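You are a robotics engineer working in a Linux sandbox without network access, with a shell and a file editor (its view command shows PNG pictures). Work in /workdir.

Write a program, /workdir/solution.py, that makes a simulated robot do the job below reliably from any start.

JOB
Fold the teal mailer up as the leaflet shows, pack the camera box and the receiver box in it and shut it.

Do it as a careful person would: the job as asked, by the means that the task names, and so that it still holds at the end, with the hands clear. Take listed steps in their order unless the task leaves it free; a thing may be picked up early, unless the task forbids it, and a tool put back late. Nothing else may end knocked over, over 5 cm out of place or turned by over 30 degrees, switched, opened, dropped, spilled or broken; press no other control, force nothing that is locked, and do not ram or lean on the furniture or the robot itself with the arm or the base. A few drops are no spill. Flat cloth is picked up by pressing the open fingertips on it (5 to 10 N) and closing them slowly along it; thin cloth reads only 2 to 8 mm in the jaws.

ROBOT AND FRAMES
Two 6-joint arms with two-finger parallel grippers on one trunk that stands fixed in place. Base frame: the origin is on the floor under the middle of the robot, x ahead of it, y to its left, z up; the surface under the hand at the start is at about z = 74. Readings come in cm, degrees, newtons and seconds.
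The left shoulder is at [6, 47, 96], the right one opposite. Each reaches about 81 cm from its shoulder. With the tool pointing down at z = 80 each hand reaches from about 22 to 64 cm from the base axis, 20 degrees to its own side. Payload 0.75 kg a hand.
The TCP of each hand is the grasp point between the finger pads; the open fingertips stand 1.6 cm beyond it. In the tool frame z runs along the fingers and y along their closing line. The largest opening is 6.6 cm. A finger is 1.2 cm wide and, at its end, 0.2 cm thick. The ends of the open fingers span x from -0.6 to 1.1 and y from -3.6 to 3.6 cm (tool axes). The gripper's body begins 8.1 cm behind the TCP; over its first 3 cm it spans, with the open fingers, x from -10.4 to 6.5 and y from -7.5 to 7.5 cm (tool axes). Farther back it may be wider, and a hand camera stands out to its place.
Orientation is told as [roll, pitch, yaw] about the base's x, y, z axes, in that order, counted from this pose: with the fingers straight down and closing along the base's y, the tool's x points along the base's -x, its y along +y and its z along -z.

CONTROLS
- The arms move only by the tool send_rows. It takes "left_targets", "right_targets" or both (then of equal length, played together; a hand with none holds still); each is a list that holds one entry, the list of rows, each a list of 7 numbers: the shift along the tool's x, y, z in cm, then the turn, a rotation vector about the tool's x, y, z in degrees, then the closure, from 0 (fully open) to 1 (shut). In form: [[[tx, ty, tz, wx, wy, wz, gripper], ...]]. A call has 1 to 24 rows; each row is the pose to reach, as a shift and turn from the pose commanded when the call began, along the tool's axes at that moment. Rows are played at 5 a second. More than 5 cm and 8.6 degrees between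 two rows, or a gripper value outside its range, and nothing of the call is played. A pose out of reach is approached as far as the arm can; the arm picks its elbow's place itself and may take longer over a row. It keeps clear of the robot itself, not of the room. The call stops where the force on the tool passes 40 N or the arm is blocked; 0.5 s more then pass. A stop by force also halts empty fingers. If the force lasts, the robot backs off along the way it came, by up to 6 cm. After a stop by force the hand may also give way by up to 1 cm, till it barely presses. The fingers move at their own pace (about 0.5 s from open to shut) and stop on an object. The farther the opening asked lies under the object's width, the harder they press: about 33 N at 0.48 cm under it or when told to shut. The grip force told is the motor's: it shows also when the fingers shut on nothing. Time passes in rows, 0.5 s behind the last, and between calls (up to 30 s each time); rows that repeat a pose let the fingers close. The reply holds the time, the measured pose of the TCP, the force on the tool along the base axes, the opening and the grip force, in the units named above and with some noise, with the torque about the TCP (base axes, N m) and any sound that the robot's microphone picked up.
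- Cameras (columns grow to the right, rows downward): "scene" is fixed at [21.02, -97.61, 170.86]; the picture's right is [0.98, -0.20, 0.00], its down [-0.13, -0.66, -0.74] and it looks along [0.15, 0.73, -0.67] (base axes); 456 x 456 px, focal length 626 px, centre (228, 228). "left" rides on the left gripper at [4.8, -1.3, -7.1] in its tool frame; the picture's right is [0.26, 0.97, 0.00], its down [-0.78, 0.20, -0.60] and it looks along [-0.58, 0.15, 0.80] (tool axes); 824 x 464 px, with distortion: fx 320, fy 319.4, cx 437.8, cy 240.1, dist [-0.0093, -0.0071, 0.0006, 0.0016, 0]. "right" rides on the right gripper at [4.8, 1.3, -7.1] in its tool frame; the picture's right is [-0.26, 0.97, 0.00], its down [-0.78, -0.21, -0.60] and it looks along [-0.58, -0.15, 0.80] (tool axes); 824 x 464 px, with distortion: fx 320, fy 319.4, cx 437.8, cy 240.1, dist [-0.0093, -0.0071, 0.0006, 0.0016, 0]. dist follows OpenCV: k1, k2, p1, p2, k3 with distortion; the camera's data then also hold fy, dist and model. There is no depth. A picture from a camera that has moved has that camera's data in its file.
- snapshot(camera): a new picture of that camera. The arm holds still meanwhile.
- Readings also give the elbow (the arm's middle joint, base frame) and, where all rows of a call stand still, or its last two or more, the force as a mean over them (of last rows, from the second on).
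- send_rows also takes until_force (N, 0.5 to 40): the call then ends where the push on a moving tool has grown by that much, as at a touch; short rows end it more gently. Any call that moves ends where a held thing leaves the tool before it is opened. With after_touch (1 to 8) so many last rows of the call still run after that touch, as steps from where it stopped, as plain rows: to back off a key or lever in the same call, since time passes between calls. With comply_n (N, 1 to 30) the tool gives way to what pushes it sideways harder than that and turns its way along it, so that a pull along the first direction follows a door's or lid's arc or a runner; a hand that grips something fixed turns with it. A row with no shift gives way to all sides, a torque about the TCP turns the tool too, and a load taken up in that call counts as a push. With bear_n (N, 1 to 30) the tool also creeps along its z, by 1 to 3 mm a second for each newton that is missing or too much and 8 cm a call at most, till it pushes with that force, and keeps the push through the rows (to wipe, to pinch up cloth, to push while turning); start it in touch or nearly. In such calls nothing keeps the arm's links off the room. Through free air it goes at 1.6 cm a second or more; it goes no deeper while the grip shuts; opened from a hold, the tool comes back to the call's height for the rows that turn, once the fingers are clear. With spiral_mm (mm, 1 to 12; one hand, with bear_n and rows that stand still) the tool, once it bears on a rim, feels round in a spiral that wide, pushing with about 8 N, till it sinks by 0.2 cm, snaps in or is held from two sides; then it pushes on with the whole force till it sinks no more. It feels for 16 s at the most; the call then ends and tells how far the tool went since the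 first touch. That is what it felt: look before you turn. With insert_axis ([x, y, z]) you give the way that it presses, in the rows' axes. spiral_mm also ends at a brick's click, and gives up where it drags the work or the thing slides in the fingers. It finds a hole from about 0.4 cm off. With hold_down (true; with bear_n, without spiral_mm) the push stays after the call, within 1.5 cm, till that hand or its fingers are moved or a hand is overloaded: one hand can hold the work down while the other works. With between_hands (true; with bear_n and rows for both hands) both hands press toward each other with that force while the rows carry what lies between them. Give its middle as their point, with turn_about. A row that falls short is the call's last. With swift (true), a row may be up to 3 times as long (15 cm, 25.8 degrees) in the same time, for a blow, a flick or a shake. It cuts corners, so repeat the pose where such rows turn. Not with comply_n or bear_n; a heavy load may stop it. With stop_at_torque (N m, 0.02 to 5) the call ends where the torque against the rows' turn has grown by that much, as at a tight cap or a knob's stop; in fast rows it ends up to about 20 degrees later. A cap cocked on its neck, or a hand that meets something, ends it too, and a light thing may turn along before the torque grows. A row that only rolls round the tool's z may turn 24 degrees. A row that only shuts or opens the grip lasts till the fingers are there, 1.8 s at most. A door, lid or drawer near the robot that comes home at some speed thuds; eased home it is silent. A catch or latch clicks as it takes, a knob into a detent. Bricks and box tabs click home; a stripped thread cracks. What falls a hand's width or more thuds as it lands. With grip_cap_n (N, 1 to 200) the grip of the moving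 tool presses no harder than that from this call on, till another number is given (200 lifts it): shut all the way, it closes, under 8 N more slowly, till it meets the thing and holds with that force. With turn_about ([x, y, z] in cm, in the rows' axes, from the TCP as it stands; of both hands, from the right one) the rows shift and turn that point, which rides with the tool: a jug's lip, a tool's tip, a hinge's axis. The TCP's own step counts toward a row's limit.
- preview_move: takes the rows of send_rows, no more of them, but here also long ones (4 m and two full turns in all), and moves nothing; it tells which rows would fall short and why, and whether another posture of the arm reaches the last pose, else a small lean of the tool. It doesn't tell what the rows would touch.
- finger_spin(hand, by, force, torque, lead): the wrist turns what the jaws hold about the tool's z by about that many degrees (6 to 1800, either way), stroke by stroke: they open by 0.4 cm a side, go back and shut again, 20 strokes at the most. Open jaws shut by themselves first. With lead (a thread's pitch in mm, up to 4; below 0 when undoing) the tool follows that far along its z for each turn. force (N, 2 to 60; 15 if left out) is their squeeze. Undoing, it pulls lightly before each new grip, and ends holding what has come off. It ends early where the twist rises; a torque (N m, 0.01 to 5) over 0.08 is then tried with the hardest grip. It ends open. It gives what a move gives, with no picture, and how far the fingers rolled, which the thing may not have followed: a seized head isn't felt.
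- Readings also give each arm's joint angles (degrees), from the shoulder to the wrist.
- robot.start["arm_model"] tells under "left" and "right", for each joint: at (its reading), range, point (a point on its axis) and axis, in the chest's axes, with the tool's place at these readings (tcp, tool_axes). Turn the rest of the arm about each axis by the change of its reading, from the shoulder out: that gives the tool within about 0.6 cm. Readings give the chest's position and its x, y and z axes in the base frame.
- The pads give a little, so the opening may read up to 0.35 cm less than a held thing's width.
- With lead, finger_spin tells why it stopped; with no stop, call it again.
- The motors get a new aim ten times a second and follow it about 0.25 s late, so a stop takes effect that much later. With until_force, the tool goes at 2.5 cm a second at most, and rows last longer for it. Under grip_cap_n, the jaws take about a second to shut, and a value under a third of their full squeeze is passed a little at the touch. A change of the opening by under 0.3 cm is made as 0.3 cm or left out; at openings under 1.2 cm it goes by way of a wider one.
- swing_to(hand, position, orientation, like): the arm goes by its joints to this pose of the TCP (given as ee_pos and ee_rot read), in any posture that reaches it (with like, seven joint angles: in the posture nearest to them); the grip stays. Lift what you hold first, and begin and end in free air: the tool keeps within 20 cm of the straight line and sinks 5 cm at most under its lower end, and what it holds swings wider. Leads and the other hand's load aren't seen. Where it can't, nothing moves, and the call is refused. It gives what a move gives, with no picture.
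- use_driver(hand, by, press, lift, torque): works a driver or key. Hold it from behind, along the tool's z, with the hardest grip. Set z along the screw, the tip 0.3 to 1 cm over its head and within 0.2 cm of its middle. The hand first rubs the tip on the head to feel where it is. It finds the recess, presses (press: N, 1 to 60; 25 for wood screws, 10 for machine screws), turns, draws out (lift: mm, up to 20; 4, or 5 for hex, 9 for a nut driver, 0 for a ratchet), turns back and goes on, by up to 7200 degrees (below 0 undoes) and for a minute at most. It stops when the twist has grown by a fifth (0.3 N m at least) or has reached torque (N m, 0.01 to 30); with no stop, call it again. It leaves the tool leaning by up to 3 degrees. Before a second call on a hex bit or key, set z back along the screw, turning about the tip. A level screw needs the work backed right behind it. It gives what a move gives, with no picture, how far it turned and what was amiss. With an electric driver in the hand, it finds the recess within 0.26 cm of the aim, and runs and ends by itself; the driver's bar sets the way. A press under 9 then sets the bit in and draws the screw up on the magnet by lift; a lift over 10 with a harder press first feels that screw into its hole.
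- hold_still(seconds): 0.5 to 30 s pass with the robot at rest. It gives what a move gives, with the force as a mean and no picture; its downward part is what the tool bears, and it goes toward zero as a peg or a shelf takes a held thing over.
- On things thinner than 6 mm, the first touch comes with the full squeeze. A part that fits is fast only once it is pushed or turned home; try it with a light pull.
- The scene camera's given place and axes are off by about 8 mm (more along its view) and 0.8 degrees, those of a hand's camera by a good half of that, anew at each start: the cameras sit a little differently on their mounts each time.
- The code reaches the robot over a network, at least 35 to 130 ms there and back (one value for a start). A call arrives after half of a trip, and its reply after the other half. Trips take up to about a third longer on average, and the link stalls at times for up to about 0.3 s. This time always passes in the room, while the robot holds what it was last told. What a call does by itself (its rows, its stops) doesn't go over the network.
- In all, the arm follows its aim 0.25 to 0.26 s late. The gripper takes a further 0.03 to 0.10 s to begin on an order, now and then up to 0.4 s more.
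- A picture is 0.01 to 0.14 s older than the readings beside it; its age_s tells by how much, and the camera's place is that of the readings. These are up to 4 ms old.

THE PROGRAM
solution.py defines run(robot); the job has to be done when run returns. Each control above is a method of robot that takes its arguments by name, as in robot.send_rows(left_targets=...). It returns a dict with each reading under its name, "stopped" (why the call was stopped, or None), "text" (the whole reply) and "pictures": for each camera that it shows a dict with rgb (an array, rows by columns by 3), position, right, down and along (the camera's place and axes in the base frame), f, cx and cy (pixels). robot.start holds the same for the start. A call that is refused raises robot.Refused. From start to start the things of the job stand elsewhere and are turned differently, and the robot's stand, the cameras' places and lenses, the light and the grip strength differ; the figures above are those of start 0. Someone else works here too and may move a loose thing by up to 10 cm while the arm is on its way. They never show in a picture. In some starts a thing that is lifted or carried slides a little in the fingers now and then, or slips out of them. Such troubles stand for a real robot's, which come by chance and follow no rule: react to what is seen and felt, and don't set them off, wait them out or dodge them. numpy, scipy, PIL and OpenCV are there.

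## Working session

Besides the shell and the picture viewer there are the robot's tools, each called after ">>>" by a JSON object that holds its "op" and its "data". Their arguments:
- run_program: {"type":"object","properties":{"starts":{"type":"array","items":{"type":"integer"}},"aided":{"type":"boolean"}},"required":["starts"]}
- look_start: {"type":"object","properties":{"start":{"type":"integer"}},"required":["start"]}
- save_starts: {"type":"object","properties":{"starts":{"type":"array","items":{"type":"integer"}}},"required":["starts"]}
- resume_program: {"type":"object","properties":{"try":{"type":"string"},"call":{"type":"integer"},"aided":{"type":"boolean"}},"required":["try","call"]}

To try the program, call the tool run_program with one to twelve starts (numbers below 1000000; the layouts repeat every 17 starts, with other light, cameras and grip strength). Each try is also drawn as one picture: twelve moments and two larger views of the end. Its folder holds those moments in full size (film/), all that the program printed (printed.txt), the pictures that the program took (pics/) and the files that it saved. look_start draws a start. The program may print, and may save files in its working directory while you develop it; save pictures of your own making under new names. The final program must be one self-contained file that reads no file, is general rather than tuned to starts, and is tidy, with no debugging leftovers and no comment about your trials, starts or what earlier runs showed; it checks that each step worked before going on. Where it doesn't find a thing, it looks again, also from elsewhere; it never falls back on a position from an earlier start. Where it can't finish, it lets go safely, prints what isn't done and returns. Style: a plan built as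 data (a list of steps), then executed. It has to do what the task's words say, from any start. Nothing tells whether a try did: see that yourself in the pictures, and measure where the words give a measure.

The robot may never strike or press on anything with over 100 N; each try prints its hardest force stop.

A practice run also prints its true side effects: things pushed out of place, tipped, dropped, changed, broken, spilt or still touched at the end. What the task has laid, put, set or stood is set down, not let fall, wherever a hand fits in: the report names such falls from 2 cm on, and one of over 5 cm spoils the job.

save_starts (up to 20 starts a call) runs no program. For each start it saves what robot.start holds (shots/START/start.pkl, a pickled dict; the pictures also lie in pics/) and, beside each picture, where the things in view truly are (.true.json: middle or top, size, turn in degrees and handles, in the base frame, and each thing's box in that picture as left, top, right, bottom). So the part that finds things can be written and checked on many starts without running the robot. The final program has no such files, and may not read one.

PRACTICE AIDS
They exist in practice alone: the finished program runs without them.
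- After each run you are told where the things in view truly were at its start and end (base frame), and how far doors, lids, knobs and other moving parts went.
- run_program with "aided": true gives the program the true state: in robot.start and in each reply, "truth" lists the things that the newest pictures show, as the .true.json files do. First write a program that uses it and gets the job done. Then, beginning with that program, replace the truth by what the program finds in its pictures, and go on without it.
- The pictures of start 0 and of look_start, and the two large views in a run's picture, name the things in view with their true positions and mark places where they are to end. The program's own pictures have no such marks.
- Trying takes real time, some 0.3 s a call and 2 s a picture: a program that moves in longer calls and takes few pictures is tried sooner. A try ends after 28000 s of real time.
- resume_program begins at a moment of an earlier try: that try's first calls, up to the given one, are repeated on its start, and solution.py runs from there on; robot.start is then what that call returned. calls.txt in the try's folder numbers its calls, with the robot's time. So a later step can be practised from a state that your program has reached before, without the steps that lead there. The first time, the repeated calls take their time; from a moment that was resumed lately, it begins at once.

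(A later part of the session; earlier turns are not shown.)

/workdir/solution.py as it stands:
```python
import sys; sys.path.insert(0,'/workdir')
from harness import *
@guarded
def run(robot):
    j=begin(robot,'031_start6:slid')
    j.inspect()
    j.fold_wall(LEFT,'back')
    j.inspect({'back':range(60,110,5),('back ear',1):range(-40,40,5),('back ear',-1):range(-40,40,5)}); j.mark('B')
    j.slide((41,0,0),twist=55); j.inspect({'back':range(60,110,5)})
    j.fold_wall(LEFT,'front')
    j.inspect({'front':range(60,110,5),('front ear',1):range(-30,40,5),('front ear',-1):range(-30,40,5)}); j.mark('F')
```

```bash
cd /workdir && cat src/d_job.py src/e_fold.py
```

```text
# ------------------------------------------------------------------------- moving and looking

REST = vec(25, -30, 122, 0, 88, 0)
LOOK = vec(48, -10, 105, 0, 68, 0)
SURVEY = [vec(21, 26, 95, 21, 61, -116), vec(17, 16, 130, 80, 63, -43), vec(57, -10, 135, -50, 40, -12),
          vec(62, 44, 57, -11, 84, 33), vec(69, 27, 81, -15, 57, 113), vec(46, 5, 113, 2, 66, -29)]


def goal(point, axes, opening=None, tip=TIP, push=(0, 0, 0)):
    return Goal(np.array(point, float), axes, opening, np.array(tip, float), np.array(push, float))


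def lowest_tip(axes, y=0.0):
    """The end of the fingertip at `y` on the closing line that touches the table first."""
    return TIP + vec(-0.5 * np.clip(axes[2, 0] / 0.05, -1, 1), y, 0)


class Worker:
    """Moves and looks.  Goals are written for the left hand in the mailer frame, and are
    mirrored for the right hand."""

    def __init__(self, robot):
        self.robot, self.body = robot, Body(robot)
        self.arms = self.body.arms
        self.mailer = self.scene_error = None

    def placed(self, side, local):
        mirror, axes = np.diag([1.0, side, 1.0]), self.mailer.axes
        return Goal(self.mailer.to_base(mirror @ local.point), axes @ mirror @ local.axes @ mirror,
                    local.opening, mirror @ local.tip, axes @ mirror @ local.push)

    def both(self, plans, **options):
        self.body.move({self.arms[side]: [self.placed(side, g) for g in goals] for side, goals in plans.items()},
                       **options)

    def go(self, side, *goals, **options):
        self.both({side: goals}, **options)

    def tip_at(self, side, tip=TIP):
        mirror = vec(1, side, 1)
        return mirror * self.mailer.from_base(self.arms[side].at(mirror * tip))

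    def approach(self, goals, above=6.0):
        """Bring each hand in `goals` through free air over its goal, and down to it exactly."""
        targets = {self.arms[side]: self.placed(side, local) for side, local in goals.items()}
        opening = next(iter(goals.values())).opening
        self.body.sweep({arm: arm.solve(g.point + above * EZ - g.axes @ g.tip, g.axes)
                         for arm, g in targets.items()}, opening)
        self.body.move({arm: [g] for arm, g in targets.items()}, dwell=1)
        self.body.settle(*targets)

    def rise(self, *sides, by=(0, 0, 7), opening=None):
        """Ease off any push, then move the hands by a step in the mailer frame."""
        eased = {self.arms[side]: self.arms[side].aimed()._replace(push=np.zeros(3)) for side in sides}
        self.body.move({arm: [g, g._replace(point=g.point + self.mailer.axes @ (vec(1, arm.side, 1) * by),
                                            opening=opening)] for arm, g in eased.items()})

    def rest(self, *sides):
        self.body.sweep({self.arms[side]: REST for side in sides or self.arms})

    def hand_view(self, side):
        arm = self.arms[side]
        return View(self.robot.snapshot(camera=arm.name)["pictures"][arm.name], arm)

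    def scene_view(self):
        view = View(self.robot.snapshot(camera="scene")["pictures"]["scene"])
        if self.scene_error is not None:
            view.origin, view.axes = view.moved(self.scene_error)
        return view

    def look(self, *sides, unsure=()):
        """Update the mailer's state from the hand cameras, as the hands stand."""
        self.robot.hold_still(seconds=0.5)
        self.views = [self.hand_view(side) for side in sides or self.arms]
        self.mailer, support = track(self.views, self.mailer, unsure)
        return support

    def inspect(self, unsure=()):
        """Draw both hands back and look at the mailer from either side."""
        self.body.sweep({arm: LOOK for arm in self.arms.values()}, OPEN)
        return self.look(unsure=unsure)

    def survey(self):
        """Find the flat blank, and use it as the target to calibrate arms and cameras."""
        for arm in self.arms.values():
            self.body.anchor(arm)
        self.rest()
        self.mailer = Mailer(find_blank(self.scene_view())[0])
        shots = {}
        for side, arm in self.arms.items():
            shots[arm] = []
            for joints in SURVEY:
                self.body.sweep({arm: joints}, OPEN)
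                self.robot.hold_still(seconds=0.5)
                view = self.hand_view(side)
                rough = Mailer(find_blank(view, self.mailer.place, 6, 10)[0])
                shots[arm].append((view, locate_camera(view, rough)[1]))
            self.rest(side)
        error = calibrate(shots, self.mailer)
        self.scene_error = locate_camera(self.scene_view(), self.mailer)[0]
        return error


# ------------------------------------------------------------------------------------ folding

WALL_FOLDS = {
    "back": (1, -32, ((0, 70, 105, 140), (58, 14, -35, -76)), (2.5, 4, tool(-90, 10)), tool(0, 0)),
    "front": (-1, 38, ((0, 15, 30, 50, 75, 100, 125, 145, 162), (73, 78, 75, 60, 30, -5, -25, -42, -58)),
              (-3.5, 6, tool(-90, 10)), tool(0, 10, 180)),
}
EAR_PUSHES = {"back": (1, (-95, -60), -45), "front": (-1, (-80, -105), 0)}
ON_FLOOR = (-1.5, 5, tool(0, 10, 180))


class Folder(Worker):

    def press(self, goals, force=10, opening=0):
        """Pin the card to the table with the fingertips, at (x, y, axes) for each side."""
        down = {side: goal((x, y, CARD), axes, opening, lowest_tip(axes)) for side, (x, y, axes) in goals.items()}
        self.approach({side: g._replace(point=g.point + 1.2 * EZ) for side, g in down.items()})
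        self.body.move({self.arms[side]: [self.placed(side, g), self.placed(side, g._replace(push=-force * EZ))]
                        for side, g in down.items()}, step=0.5)

    def hook(self, side, x, y, axes, length, angle, force=3.5):
        """Raise a flap that lies flat with its edge at y, while the other hand holds the blank: set
        a fingertip on the table, push it against the edge and follow the edge's arc."""
        pad = lowest_tip(axes, np.sign(axes[1, 1]) * OPEN / 2)
        edge = vec(x, y, 0.2 * abs(axes[2, 1]))

        def at(point, push=(0, 0, 0)):
            return goal(point, axes, OPEN, pad, push)

        start = edge + 0.5 * EY
        self.approach({side: at(start + EZ)})
        self.go(side, at(start), at(start, -3 * EZ), step=0.4, dwell=1)
        self.note("down", side, pad)
        edge[2] = self.tip_at(side, pad)[2]
        self.go(side, at(edge, -2 * EZ - force * EY), at(edge, -force * EY), step=0.15, dwell=2)
        self.note("at", side, pad)
        arc = [at(edge + length * (rx(a) @ EY - EY), -force * rx(a) @ EY)
               for a in np.degrees(np.r_[0.05:0.3:0.05, 0.3:0.7:0.1, 0.7:np.radians(angle) * length:0.25] / length)]
        for k in range(0, len(arc), 7):
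            self.go(side, *arc[k:k + 7])
            self.note("arc", side, pad)
        return pad

    def slide(self, place, spot=(-2.5, 13.5), force=8, twist=10):
        """Pin both outer walls and slide the blank to a new place."""
        def upright(side):
            reach = self.mailer.to_base((spot[0], side * spot[1], 0)) - self.arms[side].shoulder
            lean = np.degrees(np.arcsin(np.clip((np.hypot(*reach[:2]) - 53) / 20, 0, 0.7)))
            return tool(side * (bearing(reach) - self.mailer.place[2]), lean, side * bearing(reach) + twist)

        self.press({side: (*spot, upright(side)) for side in self.arms}, force)
        start, paths = self.mailer.place.copy(), {side: [] for side in self.arms}
        way = np.array(place) - start
        for share in np.linspace(0, 1, 3 + int(max(np.hypot(*way[:2]) / 0.7, abs(way[2]) / 2.5))):
            self.mailer.place = start + share * way
            for side, path in paths.items():
                axes = upright(side)
                path.append(self.placed(side, goal((*spot, CARD), axes, 0, lowest_tip(axes), -force * EZ)))
        for path in paths.values():
            for k in range(1, len(path)):
                heading = path[k].point - path[k - 1].point
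                path[k] = path[k]._replace(push=path[k].push + 0.6 * force * heading / (np.linalg.norm(heading) + 0.01))
        self.body.move({self.arms[side]: path for side, path in paths.items()}, dwell=1)
        self.note("slid", LEFT), self.note("slid", RIGHT)
        self.rise(LEFT, RIGHT)

    def hold(self, side, x, y, axes, force=12):
        self.press({side: (x, y, axes)}, force)

    def fold_wall(self, side, wall):
        """Pinch an ear of the front or back wall and crease the wall far over by it, so that it
        springs back to upright."""
        end, slant, ear_path, holder, presser = WALL_FOLDS[wall]
        hinge = vec(5.65 * end, 0, CARD / 2)

        def pinching(angle, opening=0.0, back=0.0):
            ear = ry(-end * angle) @ rx(np.interp(angle, *ear_path))
            axes = ear @ rz(slant) @ tool(-90, 90, -90)
            point = hinge + ry(-end * angle) @ vec(3 * end, 9, 0) + 2.2 * ear[:, 1]
            return goal(point - back * axes[:, 2], axes, opening, TIP + max(opening - 0.8, 0) / 2 * EY)

        self.hold(-side, *holder)
        pad = self.hook(side, 8.4 * end, 14.15, pinching(0).axes, 5.15, 42)
        self.mailer.folds[wall + " ear", side] = ear_path[1][0]
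        self.go(side, pinching(0, OPEN), step=0.5, dwell=1)
        self.note("open", side, pad)
        assert self.robot.m is None or self.robot.A.get('LFe' if end < 0 else 'LBe', 50) > 30
        self.go(side, pinching(0, 0.8), pinching(0), step=0.4, dwell=2)
        self.note("shut", side)
        self.rise(-side)
        self.rest(-side)

        def pressing(angle, force=0):
            wall_axes = ry(-end * angle)
            return goal(hinge + wall_axes @ vec(4.5 * end, 5, -0.3), presser, 0, TIP, force * wall_axes[:, 2])

        def shape(angle):
            self.mailer.folds[wall], self.mailer.folds[wall + " ear", side] = angle, np.interp(angle, *ear_path)

        shape(135)
        self.go(side, *[pinching(a) for a in range(5, 136, 5)], dwell=1)
        self.note("up", side)
        self.approach({-side: pressing(122)}, above=4)
        self.go(-side, pressing(135))
        for stop in (145, 155, 162):
            shape(stop)
            self.both({side: [pinching(a) for a in (stop - 5, stop)], -side: [pressing(a, 3) for a in (stop - 5, stop)]}, dwell=1)
            self.note("over %d" % stop, -side)
        self.robot.hold_still(seconds=5)
        shape(135)
        angles = range(155, 134, -5)
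        self.both({side: [pinching(a) for a in angles], -side: [pressing(a) for a in angles]})
        self.rise(-side, by=(0, 2, 6))
        self.rest(-side)
        shape(80)
        self.go(side, *[pinching(a) for a in range(130, 79, -5)], dwell=1)
        self.note("back", side)
        self.go(side, pinching(80)._replace(opening=2.5), pinching(80, back=7)._replace(opening=2.5))
        self.note("off", side)

    def fold_ear(self, side, wall):
        """Push an ear far round with the shut fingers, so that it springs back to square."""
        end, headings, spin = EAR_PUSHES[wall]
        standing = ry(-end * self.mailer.folds[wall])

        def pushing(angle, back=0.0):
            ear, axes = standing @ rx(angle), tool(np.interp(angle, (0, 70), headings), 50, spin)
            root = vec(5.65 * end, 0, CARD / 2) + standing @ vec(2.2 * end, 9, 0)
            return goal(root + 3.3 * ear[:, 1] - 0.5 * ear[:, 2] - back * axes[:, 2], axes, 0)

        first = min(self.mailer.folds[wall + " ear", side], 60) - 25
        self.approach({side: pushing(first, 5)}, above=3)
        last = first
        for stop in (40, 90, 130, 150, 162):
            self.mailer.folds[wall + " ear", side] = stop
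            self.go(side, *[pushing(a) for a in np.arange(stop, last - 1, -10)[::-1]], dwell=1)
            self.note("ear %d" % stop, side)
            last = stop
        self.robot.hold_still(seconds=5)
        self.mailer.folds[wall + " ear", side] = 88
        self.go(side, *[pushing(a) for a in range(150, 59, -10)], pushing(60, 6))
        self.note("off")

    def roll_wall(self, side):
        """Raise a side wall and roll its inner half down over the ears, until the tabs click."""
        x = -1.0

        def shape(outer, bend):
            self.mailer.folds.update({("outer", side): outer, ("top", side): bend / 2, ("inner", side): bend / 2})

        def on_inner(outer, bend, reach):
            shape(outer, bend)
            ridge = vec(x, 9.33, CARD / 2) + 6.3 * rx(outer) @ EY + 0.67 * rx(outer + bend / 2) @ EY
            return ridge + rx(outer + bend) @ vec(0, reach, -CARD / 2)

        axes = tool(-90, 25, -90)
        pad = self.hook(side, x, 22.43, axes, 10, 20)
        for outer, bend in ((25, 10), (45, 20), (60, 25)):
            self.go(side, goal(on_inner(outer, bend, 4.8), axes, OPEN, pad), step=0.8, dwell=1)
            self.note("raise", side, pad)
        self.go(side, goal(on_inner(30, 10, 5), axes, OPEN, pad), goal((x, 22, 12), axes, OPEN, pad))
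        self.note("off")
        self.mark("raised")
        self.roll_rest(side)

    def roll_rest(self, side):
        x = -1.0

        def shape(outer, bend):
            self.mailer.folds.update({("outer", side): outer, ("top", side): bend / 2, ("inner", side): bend / 2})

        def on_inner(outer, bend, reach):
            shape(outer, bend)
            ridge = vec(x, 9.33, CARD / 2) + 6.3 * rx(outer) @ EY + 0.67 * rx(outer + bend / 2) @ EY
            return ridge + rx(outer + bend) @ vec(0, reach, -CARD / 2)

        def leading(point, lean, opening):
            return goal(point, tool(-90, lean, np.interp(lean, (8, 40), (90, 0))), opening, TIP + opening / 2 * EY)

        self.approach({side: leading((x, 23.5, 4), 50, 0)}, above=8)
        self.go(side, leading((x, 19, 4), 50, 0))
        for outer, bend, reach, lean, opening in ((50, 15, 3.5, 50, 0), (70, 20, 3.5, 45, 0), (88, 25, 3.5, 40, 0), (90, 50, 3.8, 25, 0), (90, 72, 4.2, 8, 0),
                                                 (90, 78, 4.2, 0, OPEN), (90, 100, 4.2, 0, OPEN), (90, 120, 4.2, 0, 6), (90, 140, 4.2, 0, 4.8),
                                                 (90, 160, 4.2, 0, 3.2), (90, 175, 4.2, 0, 1.8), (90, 182, 4.2, 0, 0.9)):
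            g = leading(on_inner(outer, bend, reach), lean, opening)
            self.go(side, g, step=0.8, dwell=1)
            self.note("roll %d %d" % (outer, bend), side, g.tip)
            if bend == 50:
                self.rise(-side, by=(0, 3, 12))
                self.rest(-side)
        self.go(side, g._replace(opening=0.3), dwell=3)
        self.note("squeeze", side)
        self.go(side, goal((x, 9, 2.5), g.axes, 2.5), goal((x, 9, 10), g.axes, 2.5))
        self.note("off")

    def note(self, *a):
        pass
```

```bash
cd /workdir && cat harness.py sim.py o.sh build.py && cat runs/057_start6/out.txt
```

```text
import pickle,sys,os,time,warnings,traceback
warnings.simplefilter('ignore')
import work
from work import *
np.set_printoptions(precision=2,suppress=True,linewidth=200)
Top=[c for c in vars(work).values() if isinstance(c,type) and issubclass(c,Worker)][-1]
def out(*a):
    with open('out.txt','a') as f: print(*a,file=f)
SH={'left outer wall':'Lo','left wall top':'Lt','left inner wall':'Li','right outer wall':'Ro','right wall top':'Rt','right inner wall':'Ri','left front ear':'LFe','right front ear':'RFe','left back ear':'LBe','right back ear':'RBe','front wall':'F','back wall':'B','lid':'Lid','tuck flap':'T','left lid wing':'Lw','right lid wing':'Rw'}
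KEY={'F':'front','B':'back','Lid':'lid','T':'tuck'}
for p,s in (('L',1),('R',-1)): KEY.update({p+k:(n,s) for k,n in dict(o='outer',t='top',i='inner',Fe='front ear',Be='back ear',w='wing').items()})
SHORT={v:k for k,v in KEY.items()}
KNOWN={'stops so far','stopped','text','clock','chest position','chest axes','truth','pictures'}|{h+'_'+k for h in ('left','right') for k in ('ee_pos','ee_rot','force','mean force','torque','gripper_width','finger_force','joint angles','elbow')}
class Proxy:
    def __init__(s,r): s.r=r; s.start=r.start; s.Refused=r.Refused; s.n=0; s.A={}; s.m=None; s.things={}; s.fresh=set(); s.see(r.start); s.job=None
    def see(s,r):
        s.clock=r.get('clock',0); s.fresh=set()
        for t in r.get('truth',[]):
            if t['name']=='teal mailer': s.m=t
            elif 'now' in t: s.A[SH[t['name'][12:]]]=t['now']; s.fresh.add(SH[t['name'][12:]])
            else: s.things[t['name']]=t
    def __getattr__(s,k):
        def f(**kw):
            r=getattr(s.r,k)(**kw); s.n+=1; s.see(r)
            if k!='preview_move':
              for kk,v in r.items():
                if kk not in KNOWN and 'allow a turn' not in kk and v: out('   NOTE',s.n,kk,':',str(v)[:100])
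            if r.get('stopped'): out('   STOP',s.n,r['stopped'])
            if k=='send_rows' and s.job:
                with open('log.pkl','ab') as f: pickle.dump(dict(n=s.n,clock=s.clock,A=dict(s.A),m=s.m,arms={a.name:(a.aim,a.slack,a.trim,a.push,np.delete(r[a.name+'_joint angles'],2),r[a.name+'_force'],a.name+'_targets' in kw) for a in s.job.arms.values()}),f)
            return r
        return f
class Dev(Top):
    last={}
    def note(s,tag,side=None,tip=None):
        p=s.robot; t=''
        if side:
            a=s.arms[side]; r=s.body.reply; M=vec(1,side,1); tip=TIP if tip is None else tip
            t='%s tip%s e%s F%s w%.2f/%.0f'%(a.name[0],np.round(s.tip_at(side,tip),1),np.round(M*(s.mailer.axes.T@(a.at()-a.aimed().point)),1),np.round(M*(s.mailer.axes.T@r[a.name+'_force'])).astype(int),r[a.name+'_gripper_width'],r[a.name+'_finger_force'])
        now={k:round(v) for k,v in p.A.items()}
        if p.m: now['M']=(*p.m['centre'],p.m['yaw']+90,p.m['tilt'])
        out(p.n,tag,t,' '.join('%s=%s'%(k,str(v).replace(' ','')) for k,v in now.items() if v!=s.last.get(k,0))); s.last=now
    def truth(s):
        """aided: take the mailer's state from the truth"""
        p=s.robot
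        if p.m is None: return
        new=vec(*p.m['centre'][:2],p.m['yaw']+90)
        if not hasattr(s,'dtruth'): s.dtruth=s.mailer.place-new
        if np.abs((new+s.dtruth-s.mailer.place)/[1,1,5]).max()>.12: s.mailer.place=new+s.dtruth
        for k,v in p.A.items(): s.mailer.folds[KEY[k]]=v
    def look(s,*sides,**k):
        before=Mailer(s.mailer.place,s.mailer.folds); t=time.process_time(); n=super().look(*sides,**k); p=s.robot
        pickle.dump(dict(mailer=before,k=k,A=dict(p.A),m=p.m,views=[(v.rgb.astype(np.uint8),v.lens,v.distortion,v.origin,v.axes) for v in s.views]),open('look_%d.pkl'%p.n,'wb'))
        tr='' if not p.m else np.round(s.mailer.place-vec(*p.m['centre'][:2],p.m['yaw']+90),1)
        out(p.n,'look',np.round(s.mailer.place,1),'d',tr,'n',n,' '.join('%s=%.0f/%.0f'%(SHORT[k],v,p.A.get(SHORT[k],-99)) for k,v in s.mailer.folds.items() if v),'%.1fs'%(time.process_time()-t))
        return n
    def mark(s,name):
        s.views=None
        p=s.robot; s.robot=s.body.robot=None
        pickle.dump((s.__dict__,p.n,p.A,p.m,p.things),open('mark_%s.pkl'%name,'wb')); s.robot=s.body.robot=p
        out('MARK',name,'call',p.n,'t=%.0f'%p.clock,' '.join('%s=%.0f'%(k,p.A[k]) for k in SH.values() if abs(p.A.get(k,0))>=1.5))
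def begin(robot,mark=None):
    p=Proxy(robot)
    if mark and (robot.start.get('clock',0)>1 or type(robot).__name__=='Fake'):
        run,name=mark.split(':'); j=Dev.__new__(Dev)
        j.__dict__,p.n,p.A,p.m,p.things=pickle.load(open('/workdir/runs/%s/mark_%s.pkl'%(run,name),'rb'))
        j.robot=j.body.robot=p; j.resumed=True; j.body.take(j.body.reply)
    else: j=Dev(p); j.resumed=False
    p.job=j
    if type(robot).__name__=='Fake': robot.attach(j)
    return j
def guarded(f):
    def run(robot):
        try: f(robot)
        except Exception as e:
            if type(robot).__name__=='Fake': raise
            out('EXC',repr(e)[:300],[(x.name,x.lineno) for x in traceback.extract_tb(e.__traceback__)][1:])
    return run
def readlog(f):
    L=[]
    with open(f,'rb') as h:
        while True:
            try: L.append(pickle.load(h))
            except EOFError: return L
"""offline check: python3 sim.py [x y a]  (runs solution.py with ideal arms; prints tight spots)"""
import sys,os,inspect
from harness import *
def seg(a,b): a,b=vec(*a),vec(*b); return list(np.linspace(a,b,2+int(np.linalg.norm(b-a)/.8)))
def handpts(w):
    P=[];N=[]
    def add(n,p): P.extend(p); N.extend([n]*len(p))
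    for sy in (-1,1):
        for x0,x1 in ((-.28,-2.2),(.72,2.6)):
            for y0,y1 in ((w/2,w/2),(w/2+.2,w/2+3)):
                l=seg((x0,sy*y0,1.57),(x1,sy*y1,-6)); add('tip',l[:5]); add('finger',l[5:])
    for x in (-2,2):
        for z in (-6.7,-8.5): add('rail',seg((x,-7.5,z),(x,7.5,z)))
    for y in (-2.3,2.3):
        for z in (-9.5,-14): add('mount',seg((-3,y,z),(-10.4,y,z)))
        add('cam',seg((6.5,y,-7.2),(6.5,y,-10.5))+seg((3,y,-7.2),(6.5,y,-7.2)))
    for a in range(0,360,45): add('wrist',seg((4*cos(a),4*sin(a),-9),(4*cos(a),4*sin(a),-23)))
    return np.array(P),np.array(N)
def paneldist(m,P):
    F=m.frames(); o={}
    for n,pa in PANELS.items():
        L=(P-F[n][1])@F[n][0]; V=np.array(pa.outline); E=np.roll(V,-1,0)-V; D=L[:,None,:2]-V
        t=np.clip((D*E).sum(2)/(E*E).sum(1),0,1); d=np.linalg.norm(D-t[...,None]*E,axis=2).min(1)
        c=((V[:,1]>L[:,1:2])!=((V+E)[:,1]>L[:,1:2]))&(D[...,0]<E[:,0]*D[...,1]/np.where(E[:,1]==0,1e-9,E[:,1]))
        o[n]=np.hypot(np.where(c.sum(1)%2,0,d),L[:,2]-.15)-.15
    return o
class Fake:
    fake=1
    class Refused(Exception): pass
    def __init__(s,place): s.start=pickle.load(open('/workdir/shots/6/start.pkl','rb')); s.place=place; s.calls=s.rows=0
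    def hold_still(s,**k): return {}
    snapshot=hold_still
    def attach(s,j):
        s.j=j; b=j.body; s.start.pop('truth',0); j.robot.m=None
        if j.mailer is None or len(sys.argv)>3: j.mailer=Mailer(s.place)
        def survey():
            j.rest()
            for side,a in j.arms.items():
                for q in SURVEY: b.sweep({a:q},OPEN)
                j.rest(side)
        j.survey=survey; b.anchor=lambda a:None; b.settle=lambda *a,**k:None; b.play=s.play
        j.truth=j.note=j.mark=j.photo=lambda *a,**k:None; j.fake=True
        def look(*sides,unsure=()):
            for n in unsure: j.mailer.folds[n]=float(np.median(unsure[n]))
            return 999
        j.look=look
    def play(s,paths,**kw):
        j=s.j; W={}; s.calls+=1
        def warn(k,v,sg=1):
            if k not in W or sg*v<sg*W[k]: W[k]=v
        for i in range(len(next(iter(paths.values())))):
            s.rows+=1
            for a,path in paths.items():
                q,a.opening,push=path[i]; h=a.name[0]; old=a.command
                if np.abs(q-a.aim).max()>20: warn(h+' jump',np.abs(q-a.aim).max(),-1)
                a.command=a.command_for(q,push); a.joints=q; a.rounding=0; a.width=a.opening; a.grip=8
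                if np.linalg.norm(a.command[0]-old[0])>4.9 or np.linalg.norm(turn_vector(old[1].T@a.command[1]))>8.5: warn(h+' ROW',0)
                if abs(q[4])<13: warn(h+' q4',abs(q[4]))
                m=np.minimum(q-JOINT_RANGE[:,0],JOINT_RANGE[:,1]-q)
                if m.min()<6: warn(h+' lim%d'%m.argmin(),m.min())
                p,R=a.true_pose(q); d=np.linalg.norm(p-20*R[:,2]-a.shoulder)
                if d>57.8: warn(h+' far',d,-1)
                P,N=handpts(a.opening); P=P@R.T+p; body=(N!='tip')&(N!='finger')
                if P[body,2].min()<76.2: warn(h+' table',P[body,2].min()-74)
                dp=np.maximum(P[:,0]-17.5,P[:,2]-83.3).min()
                if dp<1.5: warn(h+' plate',dp)
                if P[:,0].max()>57: warn(h+' leaflet',P[:,0].max(),-1)
                pts=a.chain(q)[0]; P=np.r_[P,[x+4*o for x in seg(pts[2],pts[3])[::3] for o in (EX,-EX,EY,-EY,-EZ)]]; N=np.r_[N,['forearm']*(len(P)-len(N))]
                for n,dd in paneldist(j.mailer,P).items():
                    dd=np.where(N=='tip',9,dd); k=dd.argmin()
                    if dd[k]<(.5 if N[k]=='finger' else 1.2): warn('%s %s-%s'%(h,N[k],SHORT.get(n,n)),dd[k])
            C=[]
            for a in j.arms.values():
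                p,R=a.true_pose(a.aim); C.append(handpts(a.opening)[0][::2]@R.T+p)
            d=np.linalg.norm(C[0][:,None]-C[1],axis=2).min()
            if d<4: warn('hands',d)
        if W: print([f'{f.function}:{f.lineno}' for f in inspect.stack()[2:7] if ('work.py' in f.filename or 'solution' in f.filename) and f.function not in ('go',)][-2:],{k:round(float(v),1) for k,v in W.items()},*[np.round(a.aim).astype(int) for a in paths])
if __name__=='__main__':
    os.makedirs('/tmp/fk',exist_ok=True); os.chdir('/tmp/fk')
    for f in os.listdir('.'): os.remove(f)
    import solution
    F=Fake([float(x) for x in sys.argv[1:4]] or [33.6,1.6,-14]); solution.run(F); print('calls',F.calls,'rows',F.rows)
#!/bin/bash
d=$(ls -d /workdir/runs/* | tail -${2:-1} | head -1); echo $d; cat $d/out.txt | sed 's/\[ */[/g; s/  */ /g' | ${1:-cat}
import glob
src=''.join(open(f).read() for f in sorted(glob.glob('/workdir/src/*.py')))
open('/workdir/work.py','w').write(src)
58 look [30.8 -0.2 -3.2] d [-0.5 -0.1 -0.2] n 338  0.2s
68 down l tip[ 8.4 14.7  0.3] e[-0.   0.1  0.1] F[-7  5 10] w6.51/0 M=(31.3,-0.1,74.1,-3.0,0)
69 at l tip[ 8.2 14.1  0.3] e[-0.2 -0.1  0.1] F[-5  7  3] w6.61/1 
70 arc l tip[ 8.2 14.1  0.5] e[-0.2 -0.1 -0.2] F[ 7 -1 -6] w6.61/1 LBe=2
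71 arc l tip[ 7.6 13.   1.8] e[-0.8 -0.8 -0.1] F[ 2 -2 -4] w6.58/0 LBe=0
72 arc l tip[ 7.8 12.5  3.1] e[-0.7 -0.6 -0.4] F[ 4 -1 -5] w6.58/0 
73 arc l tip[ 7.7 12.3  3.2] e[-0.7 -0.5 -0.4] F[ 2  0 -6] w6.58/0 
74 open l tip[ 9.  10.4  1.5] e[-0.1  0.1 -0.1] F[-9  6  4] w6.58/0 
EXC AssertionError() [('run', 7), ('fold_wall', 814)]
```

```bash
cd /workdir && cat src/c_vision.py; cat opt.py; cat t10.py
```

```text
# ------------------------------------------------------------------------------------ vision

class View:
    """A picture, what its colours say, and where its camera is."""

    def __init__(self, picture, arm=None):
        self.lens = (picture["f"], picture.get("fy", picture["f"]), picture["cx"] - 0.5, picture["cy"] - 0.5)
        self.distortion = picture.get("dist", np.zeros(5))
        self.origin = np.array(picture["position"], float)
        self.axes = np.array([picture["right"], picture["down"], picture["along"]], float).T
        if arm:
            axes = self.axes @ arm.mount[1].T
            self.joints = arm.invert(self.origin - axes @ arm.mount[0], axes)
            self.origin, self.axes = arm.camera_pose(self.joints)
        self.rgb = cv2.GaussianBlur(np.asarray(picture["rgb"], np.float32), (0, 0), 0.7)
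        red, green, blue = cv2.split(self.rgb)
        self.light = self.rgb.mean(2)
        self.tint = green - red
        teal = (self.tint > 0.3 * self.light) & (self.tint > 14) & (blue - red > 0.5 * self.tint) & (blue < 1.35 * green)
        plain = (self.tint < 0.15 * self.light) & (self.light > 85)
        self.evidence = teal.astype(np.float32) - plain

    def project(self, points, pose=None):
        origin, axes = pose or (self.origin, self.axes)
        local = (np.asarray(points, float) - origin) @ axes
        depth = np.maximum(local[..., 2], 1e-3)
        x, y = local[..., 0] / depth, local[..., 1] / depth
        k1, k2, p1, p2, k3 = self.distortion
        r = np.minimum(x * x + y * y, 4)
        gain = 1 + k1 * r + k2 * r ** 2 + k3 * r ** 3
        x, y = (x * gain + 2 * p1 * x * y + p2 * (r + 2 * x * x), y * gain + p1 * (r + 2 * y * y) + 2 * p2 * x * y)
        fx, fy, cx, cy = self.lens
        return np.stack([fx * x + cx, fy * y + cy], -1)

    def rays(self, pixels, pose=None):
        fx, fy, cx, cy = self.lens
        flat = cv2.undistortPoints(np.array(pixels, float).reshape(-1, 1, 2), np.array([[fx, 0, cx], [0, fy, cy], [0, 0, 1]]),
                                   np.array(self.distortion, float))[:, 0]
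        return np.c_[flat, np.ones(len(flat))] @ (pose[1] if pose else self.axes).T

    def moved(self, error):
        """The camera's pose after a shift and a turn in its own axes."""
        return self.origin + self.axes @ error[:3], self.axes @ turn(error[3:])


def sample(image, pixels):
    pixels = np.clip(pixels, -9999, 9999).astype(np.float32)
    return cv2.remap(image, pixels[..., 0], pixels[..., 1], cv2.INTER_LINEAR)


def stack_frames(mailer):
    frames = mailer.frames()
    return np.array([frames[name][0] for name in PANELS]), np.array([frames[name][1] for name in PANELS])


def place_points(mailer, owners, points):
    axes, origins = stack_frames(mailer)
    return np.einsum("nij,nj->ni", axes[owners], points) + origins[owners]


def covered(mailer, origin, rays):
    """Which rays from `origin` meet the mailer."""
    turns, origins = stack_frames(mailer)
    starts = np.einsum("pi,pij->pj", origin - origins, turns) - CARD / 2 * EZ
    ways = rays @ turns
    depth = -starts[:, None, 2] / (ways[..., 2] + 1e-9)
    cells = np.clip(10 * (starts[:, None, :2] + depth[..., None] * ways[..., :2]) + 300.5, 0, 600).astype(int)
    return ((PANEL_MAP[cells[..., 0], cells[..., 1]] == np.arange(1, len(turns) + 1)[:, None]) & (depth > 0)).any(0)


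# Edge samples of the mailer matched in a picture: their panels, their points in the flat blank,
# the pixels where they were found and the edges' normals there.
Matches = namedtuple("Matches", "owners points pixels normals")


def match_outline(view, mailer, reach, pose=None):
    """Look for the step from teal to table within `reach` pixels of each edge of the silhouette."""
    origin, axes = pose or (view.origin, view.axes)
    turns, origins = stack_frames(mailer)
    inside_seen = ((origin - origins) * turns[:, :, 2]).sum(1) > CARD / 2
    flat = EDGE_POINT + np.outer(inside_seen[EDGE_OWNER] * CARD, EZ)
    points, outward, along = (place_points(mailer, EDGE_OWNER, flat + 0.05 * step)
                              for step in (0, EDGE_NORMAL, np.cross(EDGE_NORMAL, EZ)))
    pixels = view.project(points, pose)
    normals = (view.project(along, pose) - pixels)[:, ::-1] * vec(-1, 1)
    normals /= np.linalg.norm(normals, axis=1)[:, None] + 1e-9
    normals *= np.sign(((view.project(outward, pose) - pixels) * normals).sum(1))[:, None]
    steps = np.arange(-reach - 5, reach + 5.1, 0.5)
    lines = pixels[:, None] + normals[:, None] * steps[None, :, None]
    tint, evidence = sample(view.tint, lines), sample(view.evidence, lines)
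    drop = tint[:, 8:-12] - tint[:, 12:-8]
    score = np.where((evidence[:, 4:-16] > 0.5) & (evidence[:, 20:] < -0.5), drop, 0)
    rows = np.arange(len(points))
    best = np.argmax(score * np.exp(-0.5 * (steps[10:-10] / reach) ** 2), 1).clip(1, drop.shape[1] - 2)
    a, b, c = drop[rows, best - 1], drop[rows, best], drop[rows, best + 1]
    found = steps[10:-10][best] + 0.5 * np.clip(0.5 * (a - c) / np.minimum(a - 2 * b + c, -1e-3), -1, 1)
    depth = (points - origin) @ axes[:, 2]
    good = (score[rows, best] > 6) & (depth > 2)
    for gap in (0.3, 0.6):
        probes = pixels + normals * (gap * view.lens[0] / np.maximum(depth, 2))[:, None]
        good &= ~covered(mailer, origin, view.rays(np.clip(probes, -200, 1200), pose))
    return Matches(EDGE_OWNER[good], flat[good], (pixels + normals * found[:, None])[good], normals[good])


def misfit(view, matches, points, pose=None):
    """How many pixels each matched edge lies from where `points` would show."""
    return ((view.project(points, pose) - matches.pixels) * matches.normals).sum(1)


def find_blank(view, centre=(36, 0, 0), shift=24, yaw=90, cell=0.5):
    """The best place of the flat blank near `centre`, and the share of its area that confirms it."""
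    half = 32
    span = np.arange(-shift - half, shift + half + cell / 2, cell)
    x, y = np.meshgrid(centre[0] + span, centre[1] + span, indexing="ij")
    grid = np.stack([x, y, np.full_like(x, TABLE + CARD)], -1)
    ground = sample(view.evidence, view.project(grid)) * ((grid - view.origin) @ view.axes[:, 2] > 2)
    size, best = int(2 * half / cell) + 1, (-np.inf, None)
    for angle in centre[2] + np.arange(-yaw, yaw + 1, 2):
        shape = np.zeros((size, size), np.uint8)
        for panel in PANELS.values():
            corners = (np.array(panel.outline) @ rz(angle)[:2, :2].T + half)[:, ::-1] / cell
            cv2.fillPoly(shape, [np.round(corners * 16).astype(np.int32)], 1, shift=4)
        rim = cv2.dilate(shape, np.ones((9, 9), np.uint8)) - shape
        scores = cv2.matchTemplate(ground.astype(np.float32), shape.astype(np.float32) - rim, cv2.TM_CCORR)
        i, j = np.unravel_index(scores.argmax(), scores.shape)
        if scores[i, j] / (shape.sum() + rim.sum()) > best[0]:
            best = (scores[i, j] / (shape.sum() + rim.sum()),
                    vec(centre[0] - shift + i * cell, centre[1] - shift + j * cell, angle))
    return best[1], best[0]


def locate_camera(view, mailer, start=np.zeros(6), reaches=(24, 12, 6, 3, 3)):
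    """The correction of the camera's pose that fits the mailer's outline, and the matches."""
    error = start
    for reach in reaches:
        matches = match_outline(view, mailer, reach, view.moved(error))
        points = place_points(mailer, matches.owners, matches.points)
        if len(points) < 25:
            return None, None
        error, _ = robust_fit(lambda e: misfit(view, matches, points, view.moved(e)),
                              error, start, [2] * 3 + [3] * 3, reach / 3)
    if np.median(np.abs(misfit(view, matches, points, view.moved(error)))) > 0.8:
        return None, None
    return error, matches


def track(views, mailer, unsure=(), steps=(2, 1, 0.5)):
    """Fit the mailer's place and folds to the views.  `unsure` maps panels to the angles worth trying.

    Returns the fitted mailer and the number of edge samples that confirm it."""
    grids = []
    for view in views:
        pixels = np.stack(np.meshgrid(*(np.arange(4, size, 8) for size in view.tint.shape[::-1])), -1).reshape(-1, 2)
        weights = view.evidence[pixels[:, 1], pixels[:, 0]]
        grids.append((view.origin, view.rays(pixels[weights != 0]), weights[weights != 0]))

    def state(x):
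        return Mailer(x[:3], zip(PANELS, x[3:]))

    def overlap(x):
        return sum(weights @ covered(state(x), origin, rays) for origin, rays, weights in grids)

    x, units = np.r_[mailer.place, list(mailer.folds.values())], np.eye(3 + len(PANELS))
    slots = {name: 3 + index for index, name in enumerate(PANELS)}
    for step in steps:
        for name in unsure:
            tries = unsure[name] if step == steps[0] else x[slots[name]] + step * np.arange(-6, 7, 3)
            x = max((x + (angle - x[slots[name]]) * units[slots[name]] for angle in tries), key=overlap)
        best, moves = overlap(x), np.r_[units[:3], -units[:3]] * step * np.r_[1, 1, 3, np.zeros(len(PANELS))]
        for _ in range(12):
            gain, move = max(((overlap(x + move) - best, move) for move in moves), key=lambda pair: pair[0])
            if gain <= 2:
                break
            x, best = x + move, best + gain
    mean = x
    spread = [1, 1, 3] + [5 if name in unsure or mailer.folds[name] else 0.1 for name in PANELS]
    for reach in (10, 5, 3):
        found = [(view, match_outline(view, state(x), reach)) for view in views]

        def residuals(x):
            return np.concatenate([misfit(view, matches, place_points(state(x), matches.owners, matches.points))
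                                   for view, matches in found])

        x, _ = robust_fit(residuals, x, mean, spread, reach / 3, rounds=2)
    x[3:] *= np.array(spread[3:]) > 1
    return state(x), int((np.abs(residuals(x)) < 2).sum())


def fingertip_pixels(views, mount):
    """The two fingertips' corners in pictures of one open hand, whose camera is at `mount`."""
    light = np.percentile([view.rgb.max(2) for view in views], 80, axis=0)
    middle, far = views[0].project([TIP, 100 * EZ], mount)
    dark = ndimage.binary_opening(light < 0.35 * np.median(light[:100]) + 30)
    labels, _ = ndimage.label(dark)
    fingers = np.argwhere(np.isin(labels, labels[-2:][dark[-2:]]))[:, ::-1].astype(float)
    across = (fingers - middle) @ vec(far[1] - middle[1], middle[0] - far[0])
    tips = []
    for half in (fingers[across > 0], fingers[across < 0]):
        distance = np.linalg.norm(half - far, axis=1)
        tips.append(half[distance < distance.min() + 1].mean(0))
    return np.array(tips)


FINGER_CORNERS = np.array([[0.68, -3.33, 1.55], [0.68, 3.33, 1.55]])


def calibrate(shots, mailer):
    """Fit the arms' joint offsets, their cameras' mounts and the blank's place to pictures of it.

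    `shots` lists (view, matches) for each arm.  Returns the typical misfit in pixels."""
    tips = {arm: fingertip_pixels([view for view, _ in own], arm.mount) for arm, own in shots.items()}

    def residuals(x):
        mailer.place, result = x[:3], []
        for (arm, own), values in zip(shots.items(), x[3:].reshape(2, 18)):
            arm.offsets, arm.shift, arm.tool_shift, arm.camera_error = np.split(values, [6, 9, 12])
            result.append((own[0][0].project(FINGER_CORNERS, arm.true_mount()) - tips[arm]).ravel())
            result += [misfit(view, matches, mailer.to_base(matches.points), arm.camera_pose(view.joints)) / 3
                       for view, matches in own if matches is not None]
        return np.concatenate(result)

    mean = np.r_[mailer.place, np.zeros(36)]
    spread = [3, 3, 5] + 2 * ([1, 1, 1, 2.5, 2.5, 2.5] + [0.3] * 3 + [0.1] * 3 + [0.7] * 3 + [0.5] * 3)
    x = mean
    for scale in (20, 5, 1.5, 0.7):
        x, _ = robust_fit(residuals, x, mean, spread, scale, rounds=2)
    return 3 * np.median(np.abs(residuals(x)))
"""offline: choose tool orientation along a path. best(place,[(point,folds,opening,tipy,soft panels)],side)"""
from sim import *
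import itertools
_st=pickle.load(open('/workdir/shots/6/start.pkl','rb')); ARMS=Body(type('R',(),dict(start=_st))).arms
def score(m,pt,w,tipy,soft,o,side=1,detail=False):
    M=np.diag([1.,side,1]); R=m.axes@M@(o if np.ndim(o)==2 else tool(*o))@M; tip=M@(TIP+vec(0,tipy,0)); p=m.to_base(M@pt)-R@tip; a=ARMS[side]; c={}
    try: q=a.solve(p,R)
    except Trouble: return -9
    c['q4']=(abs(q[4])-10)/5; c['lim']=(np.minimum(q-JOINT_RANGE[:,0],JOINT_RANGE[:,1]-q).min()-3)/4; c['far']=58.8-np.linalg.norm(p-20*R[:,2]-a.shoulder)
    P,N=handpts(w); P=P@R.T+p; body=(N!='tip')&(N!='finger')
    c['table']=P[body,2].min()-75; c['plate']=np.maximum(P[:,0]-17.5,P[:,2]-83.3).min()-.5; c['leaf']=(58+.35*(P[:,2]-74)-P[:,0]).min()
    if min(c.values())<0: return min(c.values())-1
    for n,dd in paneldist(m,P).items():
        c[SHORT.get(n,n)]=min(dd[body].min()-.3,9 if n in soft else 2*dd[N=='finger'].min()-.3)
    return {k:round(float(v),1) for k,v in c.items() if v<2} if detail else min(c.values())
def best(place,steps,H=range(-150,1,15),L=range(10,71,10),S=range(-90,91,30),side=1,cap=2):
    O=list(itertools.product(H,L,S)); Q=Rotation.from_matrix(np.array([tool(*o) for o in O])).as_quat()
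    D=2*np.degrees(np.arccos(np.clip(np.abs(Q@Q.T),0,1))); ms=[Mailer(place,{**Mailer(place).folds,**{KEY[k]:v for k,v in s[1].items()}}) for s in steps]
    C=[np.array([cap-min(cap,score(m,vec(*s[0]),s[2],s[3],[KEY.get(k,k) for k in s[4]],o,side)) for o in O])**2 for m,s in zip(ms,steps)]
    acc=C[0]; back=[]
    for c in C[1:]:
        T=acc[:,None]+(D/40)**2; back.append(T.argmin(0)); acc=T.min(0)+c
    i=[acc.argmin()]
    for b in back[::-1]: i.append(b[i[-1]])
    for m,s,k in zip(ms,steps,i[::-1]): print(np.round(s[0],1),s[1],O[k],score(m,vec(*s[0]),s[2],s[3],[KEY.get(x,x) for x in s[4]],O[k],side,True))
def dp(place,steps,side=1,cap=2):
    """steps: list of lists of (label,folds,point,axes,opening,tipy,soft)"""
    M=np.diag([1.,side,1]); Qs=[];Cs=[]
    for cands in steps:
        q=[];c=[]
        for lab,f,p,ax,w,ty,soft in cands:
            m=Mailer(place); m.folds.update({KEY[k]:v for k,v in f.items()}); soft=[KEY.get(k,k) for k in soft]
            c.append((cap-min(cap,score(m,p,w,ty,soft,ax,side)))**2); R=m.axes@M@ax@M
            try: q.append(ARMS[side].solve(m.to_base(M@p)-R@M@(TIP+vec(0,ty,0)),R))
            except Trouble: q.append(np.zeros(6))
        Qs.append(np.array(q)); Cs.append(np.array(c))
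    acc=Cs[0]; back=[]
    for a,b,c in zip(Qs,Qs[1:],Cs[1:]):
        T=acc[:,None]+((a[:,None]-b)**2).sum(2)/60**2; back.append(T.argmin(0)); acc=T.min(0)+c
    i=[acc.argmin()]
    for b in back[::-1]: i.append(b[i[-1]])
    print('cost %.1f'%acc.min())
    return [(cands[k],Q[k]) for cands,Q,k in zip(steps,Qs,i[::-1])]
def show(place,res,side=1):
    for (lab,f,p,ax,w,ty,soft),q in res:
        m=Mailer(place); m.folds.update({KEY[k]:v for k,v in f.items()})
        print(' ',lab,q.round().astype(int),score(m,p,w,ty,[KEY.get(k,k) for k in soft],ax,side,True))
def static(place,pt,states,w=0,side=1,H=range(-120,31,15),L=range(0,31,10),S=range(-180,180,15),soft=('floor',),n=6):
    ms=[]
    for f in states:
        m=Mailer(place); m.folds.update({KEY[k]:v for k,v in f.items()}); ms.append(m)
    r=sorted(((min(score(m,vec(*pt),w,0,soft,o,side) for m in ms),o) for o in itertools.product(H,L,S)),reverse=True)
    print(pt,[(round(float(s),1),o) for s,o in r[:n]])
from opt import *
S=[dict(F=80,B=70),dict(F=88,B=90,RFe=90,RBe=90,Ro=90,Rt=90,Ri=90)]
for x0 in (36,39):
  for pt in ((-1,5,.3),(-1.5,3,.3)): static((x0,0,0),pt,S,side=-1,H=range(-105,1,15),L=(5,12,19),S=range(-180,180,15),n=4)
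```

```bash
cd /workdir && for r in 054 044 040; do cat runs/${r}_start6/out.txt | sed 's/\[ */[/g; s/  */ /g' | cut -c1-130 | head -70; echo; done
```

```text
129 down l tip[-8.5 14.6 0.2] e[-0.1 -0. 0.2] F[-6 6 15] w6.61/0 B=72 Lid=0
130 at l tip[-8.6 14. 0.3] e[-0.3 -0.2 0. ] F[-3 8 4] w6.61/1 
131 arc l tip[-8.6 14. 0.3] e[-0.2 -0.2 -0.3] F[0 0 -6] w6.61/0 
132 arc l tip[-8.6 13.9 1.6] e[-0.2 -0. -0.4] F[0 2 -6] w6.61/0 LFe=15 M=(41.4,0.0,74.1,0.0,0)
133 arc l tip[-8.6 13.2 3.1] e[-0.2 0.2 -0.4] F[1 2 -6] w6.61/0 LFe=34
134 arc l tip[-8.6 13. 3.3] e[-0.2 0.1 -0.3] F[1 1 -5] w6.61/0 LFe=37
135 open l tip[-8.8 10.3 1.8] e[0.2 0.3 -0.1] F[-1 7 2] w6.61/0 LFe=61
136 shut l tip[-8.8 9.4 2.3] e[-0.1 -0.2 0. ] F[5 -9 -2] w0.21/28 LFe=71 F=1 M=(41.3,0.0,74.2,0.0,0)
139 up 30 l tip[-7.4 9.3 3.6] e[-0.2 -0.3 0.1] F[-5 4 3] w0.21/28 LFe=75 F=18 LBe=-15 M=(42.0,0.0,74.4,0.0,2)
141 up 90 l tip[-5.2 10.9 3.5] e[0.1 -0.3 0.3] F[4 -4 -3] w0.21/28 LFe=15 B=74 F=86 LBe=-21 M=(42.6,0.8,74.2,6.0,0)
142 up 125 l tip[-4.4 11.1 3.3] e[0.3 0.1 0.1] F[0 1 -3] w0.17/27 LFe=-20 F=122 LBe=-20 M=(42.5,0.9,74.2,6.0,0)
143 up 145 l tip[-3.8 10.9 3.2] e[0.2 0.2 0.2] F[-5 4 4] w0.17/29 RFe=-5 LFe=-36 F=139 M=(42.5,0.8,74.2,5.0,0)
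144 up 155 l tip[-3.6 10.3 3.2] e[0. -0.2 0.3] F[-5 3 5] w0.21/28 RFe=-14 LFe=-41 F=144 LBe=-19 M=(43.0,0.6,74.2,7.0,0)
145 up 165 l tip[-3.4 9.9 3.1] e[-0.2 -0.6 0.5] F[-6 2 8] w0.24/28 RFe=-23 LFe=-44 F=147 M=(43.6,0.4,74.2,10.0,0)
147 back l tip[-5.6 10.9 3.4] e[-0.3 -0.2 0.2] F[-5 2 7] w0.17/28 Ro=-1 RFe=-8 Lo=3 LFe=3 Lt=2 F=91 LBe=-13 M=(40.3,-0.5,75.0,-5.0
148 off l tip[-4.6 16.8 7.3] e[-0.2 0.1 -0.2] F[6 -2 -4] w2.48/0 Ro=0 Lo=1 LFe=2 Lt=1 B=73 F=83 LBe=-18 M=(40.3,-0.5,74.1,-5.0,0)
152 look [39.8 -0.6 -4.8] d [-0.5 -0.1 0.2] n 421 F=76/83 B=73/73 Lid=1/0 LFe=0/2 LBe=-18/-18 0.4s
MARK F call 152 t=0 LFe=2 RFe=-8 LBe=-18 RBe=-4 F=83 B=73

58 look [30.8 -0.2 -3.2] d [-0.5 -0.1 -0.2] n 338 0.2s
71 Li lean 20 press 4 drag 0 | [0.42 0.17] [0.06 0.31 0.18] [-10. 16. 21.] [0.1 -0.2 0.9] ANGLE 1 [31.3, -0.1] -93.0
79 Li lean 35 press 4 drag 0 | [0.25 0.26] [0.24 -0.65 0.23] [-4. 5. 4.] [0.3 -1. 1.5] ANGLE 3 [31.3, -0.1] -93.0
86 Li lean 48 press 4 drag 0 | [0.33 0.23] [0.18 0.11 0.27] [-5. 15. 17.] [0.1 -0.9 1.3] ANGLE 2 [31.3, -0.1] -93.0
91 Li lean 48 press 2 drag 0 | [0.35 0.26] [0.34 -0.27 0.28] [-5. 18. 26.] [0.1 -0.9 1.2] ANGLE 2 [31.3, -0.1] -93.0
99 Li lean 35 press 7 drag 0 | [0.42 0.2 ] [0.25 0.37 0.23] [-9. 16. 23.] [0.2 -0.9 1.3] ANGLE 2 [31.3, -0.1] -93.0
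107 Li lean 35 press 4 drag 1.3 | [0.58 0.21] [0.07 0.6 0.2 ] [-5. 6. 14.] [0.1 -0.8 1.1] ANGLE 4 [31.6, 1.1] -93.0
117 LBe lean 20 press 4 drag 0 | [0.61 0.17] [0.23 0.4 0.18] [-9. 14. 16.] [0.2 -0.2 0.7] ANGLE 5 [31.3, 0.0] -93.0
124 LBe lean 35 press 4 drag 0 | [0.46 0.22] [0.18 -0.02 0.22] [-4. 7. 9.] [0.3 -0.4 1. ] ANGLE 8 [31.4, 0.0] -94.0
130 LBe lean 48 press 4 drag 0 | [0.44 0.21] [0.36 0.18 0.26] [-7. 12. 16.] [0.3 -0.4 0.8] ANGLE 4 [31.5, -0.1] -95.0
138 LBe lean 48 press 2 drag 0 | [0.62 0.23] [0.45 -0.04 0.27] [-2. 5. 5.] [0.4 -0.2 0.8] ANGLE 4 [31.6, -0.2] -95.0
146 LBe lean 35 press 7 drag 0 | [0.51 0.2 ] [0.22 0.42 0.2 ] [-8. 14. 18.] [-0.2 -0.8 1.2] ANGLE 1 [31.7, -0.2] -96.0
152 LBe lean 35 press 4 drag 1.3 | [0.49 0.2 ] [0.15 0.53 0.18] [-5. 5. 13.] [0.5 0.4 0.8] ANGLE 6 [32.0, 0.4] -97.0

80 in l tip[8.9 11.7 0.4] e[-0.1 0.2 -0. ] F[-4 4 3] w6.61/0 LBe=20 M=(31.4,-0.1,74.1,-3.0,0)
81 open l tip[8.6 10.6 1.7] e[-0.1 0.1 -0.1] F[-9 6 2] w6.61/0 LBe=48
82 shut l tip[8.5 10. 2. ] e[-0.2 -0.2 -0. ] F[-4 0 -1] w0.17/28 LBe=58 M=(31.4,-0.1,74.2,-3.0,0)
85 up 15 l tip[8. 10.4 2.5] e[-0.1 -0. -0.1] F[9 -3 -4] w0.17/28 Lt=0 B=13 LBe=48 M=(31.4,0.0,74.2,-3.0,0)
86 up 30 l tip[7.6 10.7 2.9] e[-0. -0. 0.] F[7 -3 -2] w0.21/28 B=26 F=1 LBe=39 M=(31.4,0.0,74.2,-3.0,1)
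87 up 60 l tip[6.5 11. 3.2] e[-0. -0.1 0.1] F[4 -3 -3] w0.21/28 B=56 LBe=20 M=(31.3,0.1,74.2,-3.0,1)
88 up 90 l tip[6.2 10.9 3.3] e[0. -0.2 0.2] F[-6 1 5] w0.21/28 B=88 LBe=-13 M=(31.3,0.1,74.2,-4.0,0)
89 up 120 l tip[5.6 10.3 3.6] e[-0. 0. 0.] F[1 -1 -4] w0.17/28 B=119 LBe=-51 M=(31.4,0.2,74.2,-4.0,0)
90 up 145 l tip[4.5 9.5 4. ] e[0.1 -0.1 0.3] F[6 -5 -2] w0.17/28 RBe=-4 B=139 F=2 LBe=-74 M=(31.2,0.0,74.3,-4.0,1)
91 up 160 l tip[3.7 9.3 3.6] e[0.2 -0.2 0.4] F[5 -5 2] w0.17/27 RBe=-10 B=142 F=1 LBe=-73 M=(29.8,0.2,74.1,-8.0,0)
92 up 168 l tip[3.5 9.4 3.6] e[0.3 -0.2 0.7] F[4 -5 1] w0.21/28 RBe=-16 B=144 LBe=-72 Lid=2 M=(29.6,0.3,74.2,-8.0,0)
94 back l tip[6.4 11.2 3.3] e[0.2 0. 0.1] F[5 -2 -3] w0.17/28 RBe=-4 Lo=4 LFe=2 Lt=2 B=85 Li=1 F=0 LBe=-5 Lw=1 Lid=1 M=(31.5,0.1,7
95 off l tip[7.2 17. 6.6] e[-0.1 -0.1 -0.1] F[6 -3 -6] w2.48/0 Lo=0 LFe=1 Lt=1 B=77 LBe=-19 M=(31.3,0.3,74.1,-2.0,0)
99 look [30.8 0.2 -2.2] d [-0.5 -0.1 -0.2] n 261 B=76/77 Lid=2/1 LBe=-20/-19 0.4s
MARK B2 call 99 t=0 LBe=-19 RBe=-4 B=77
```

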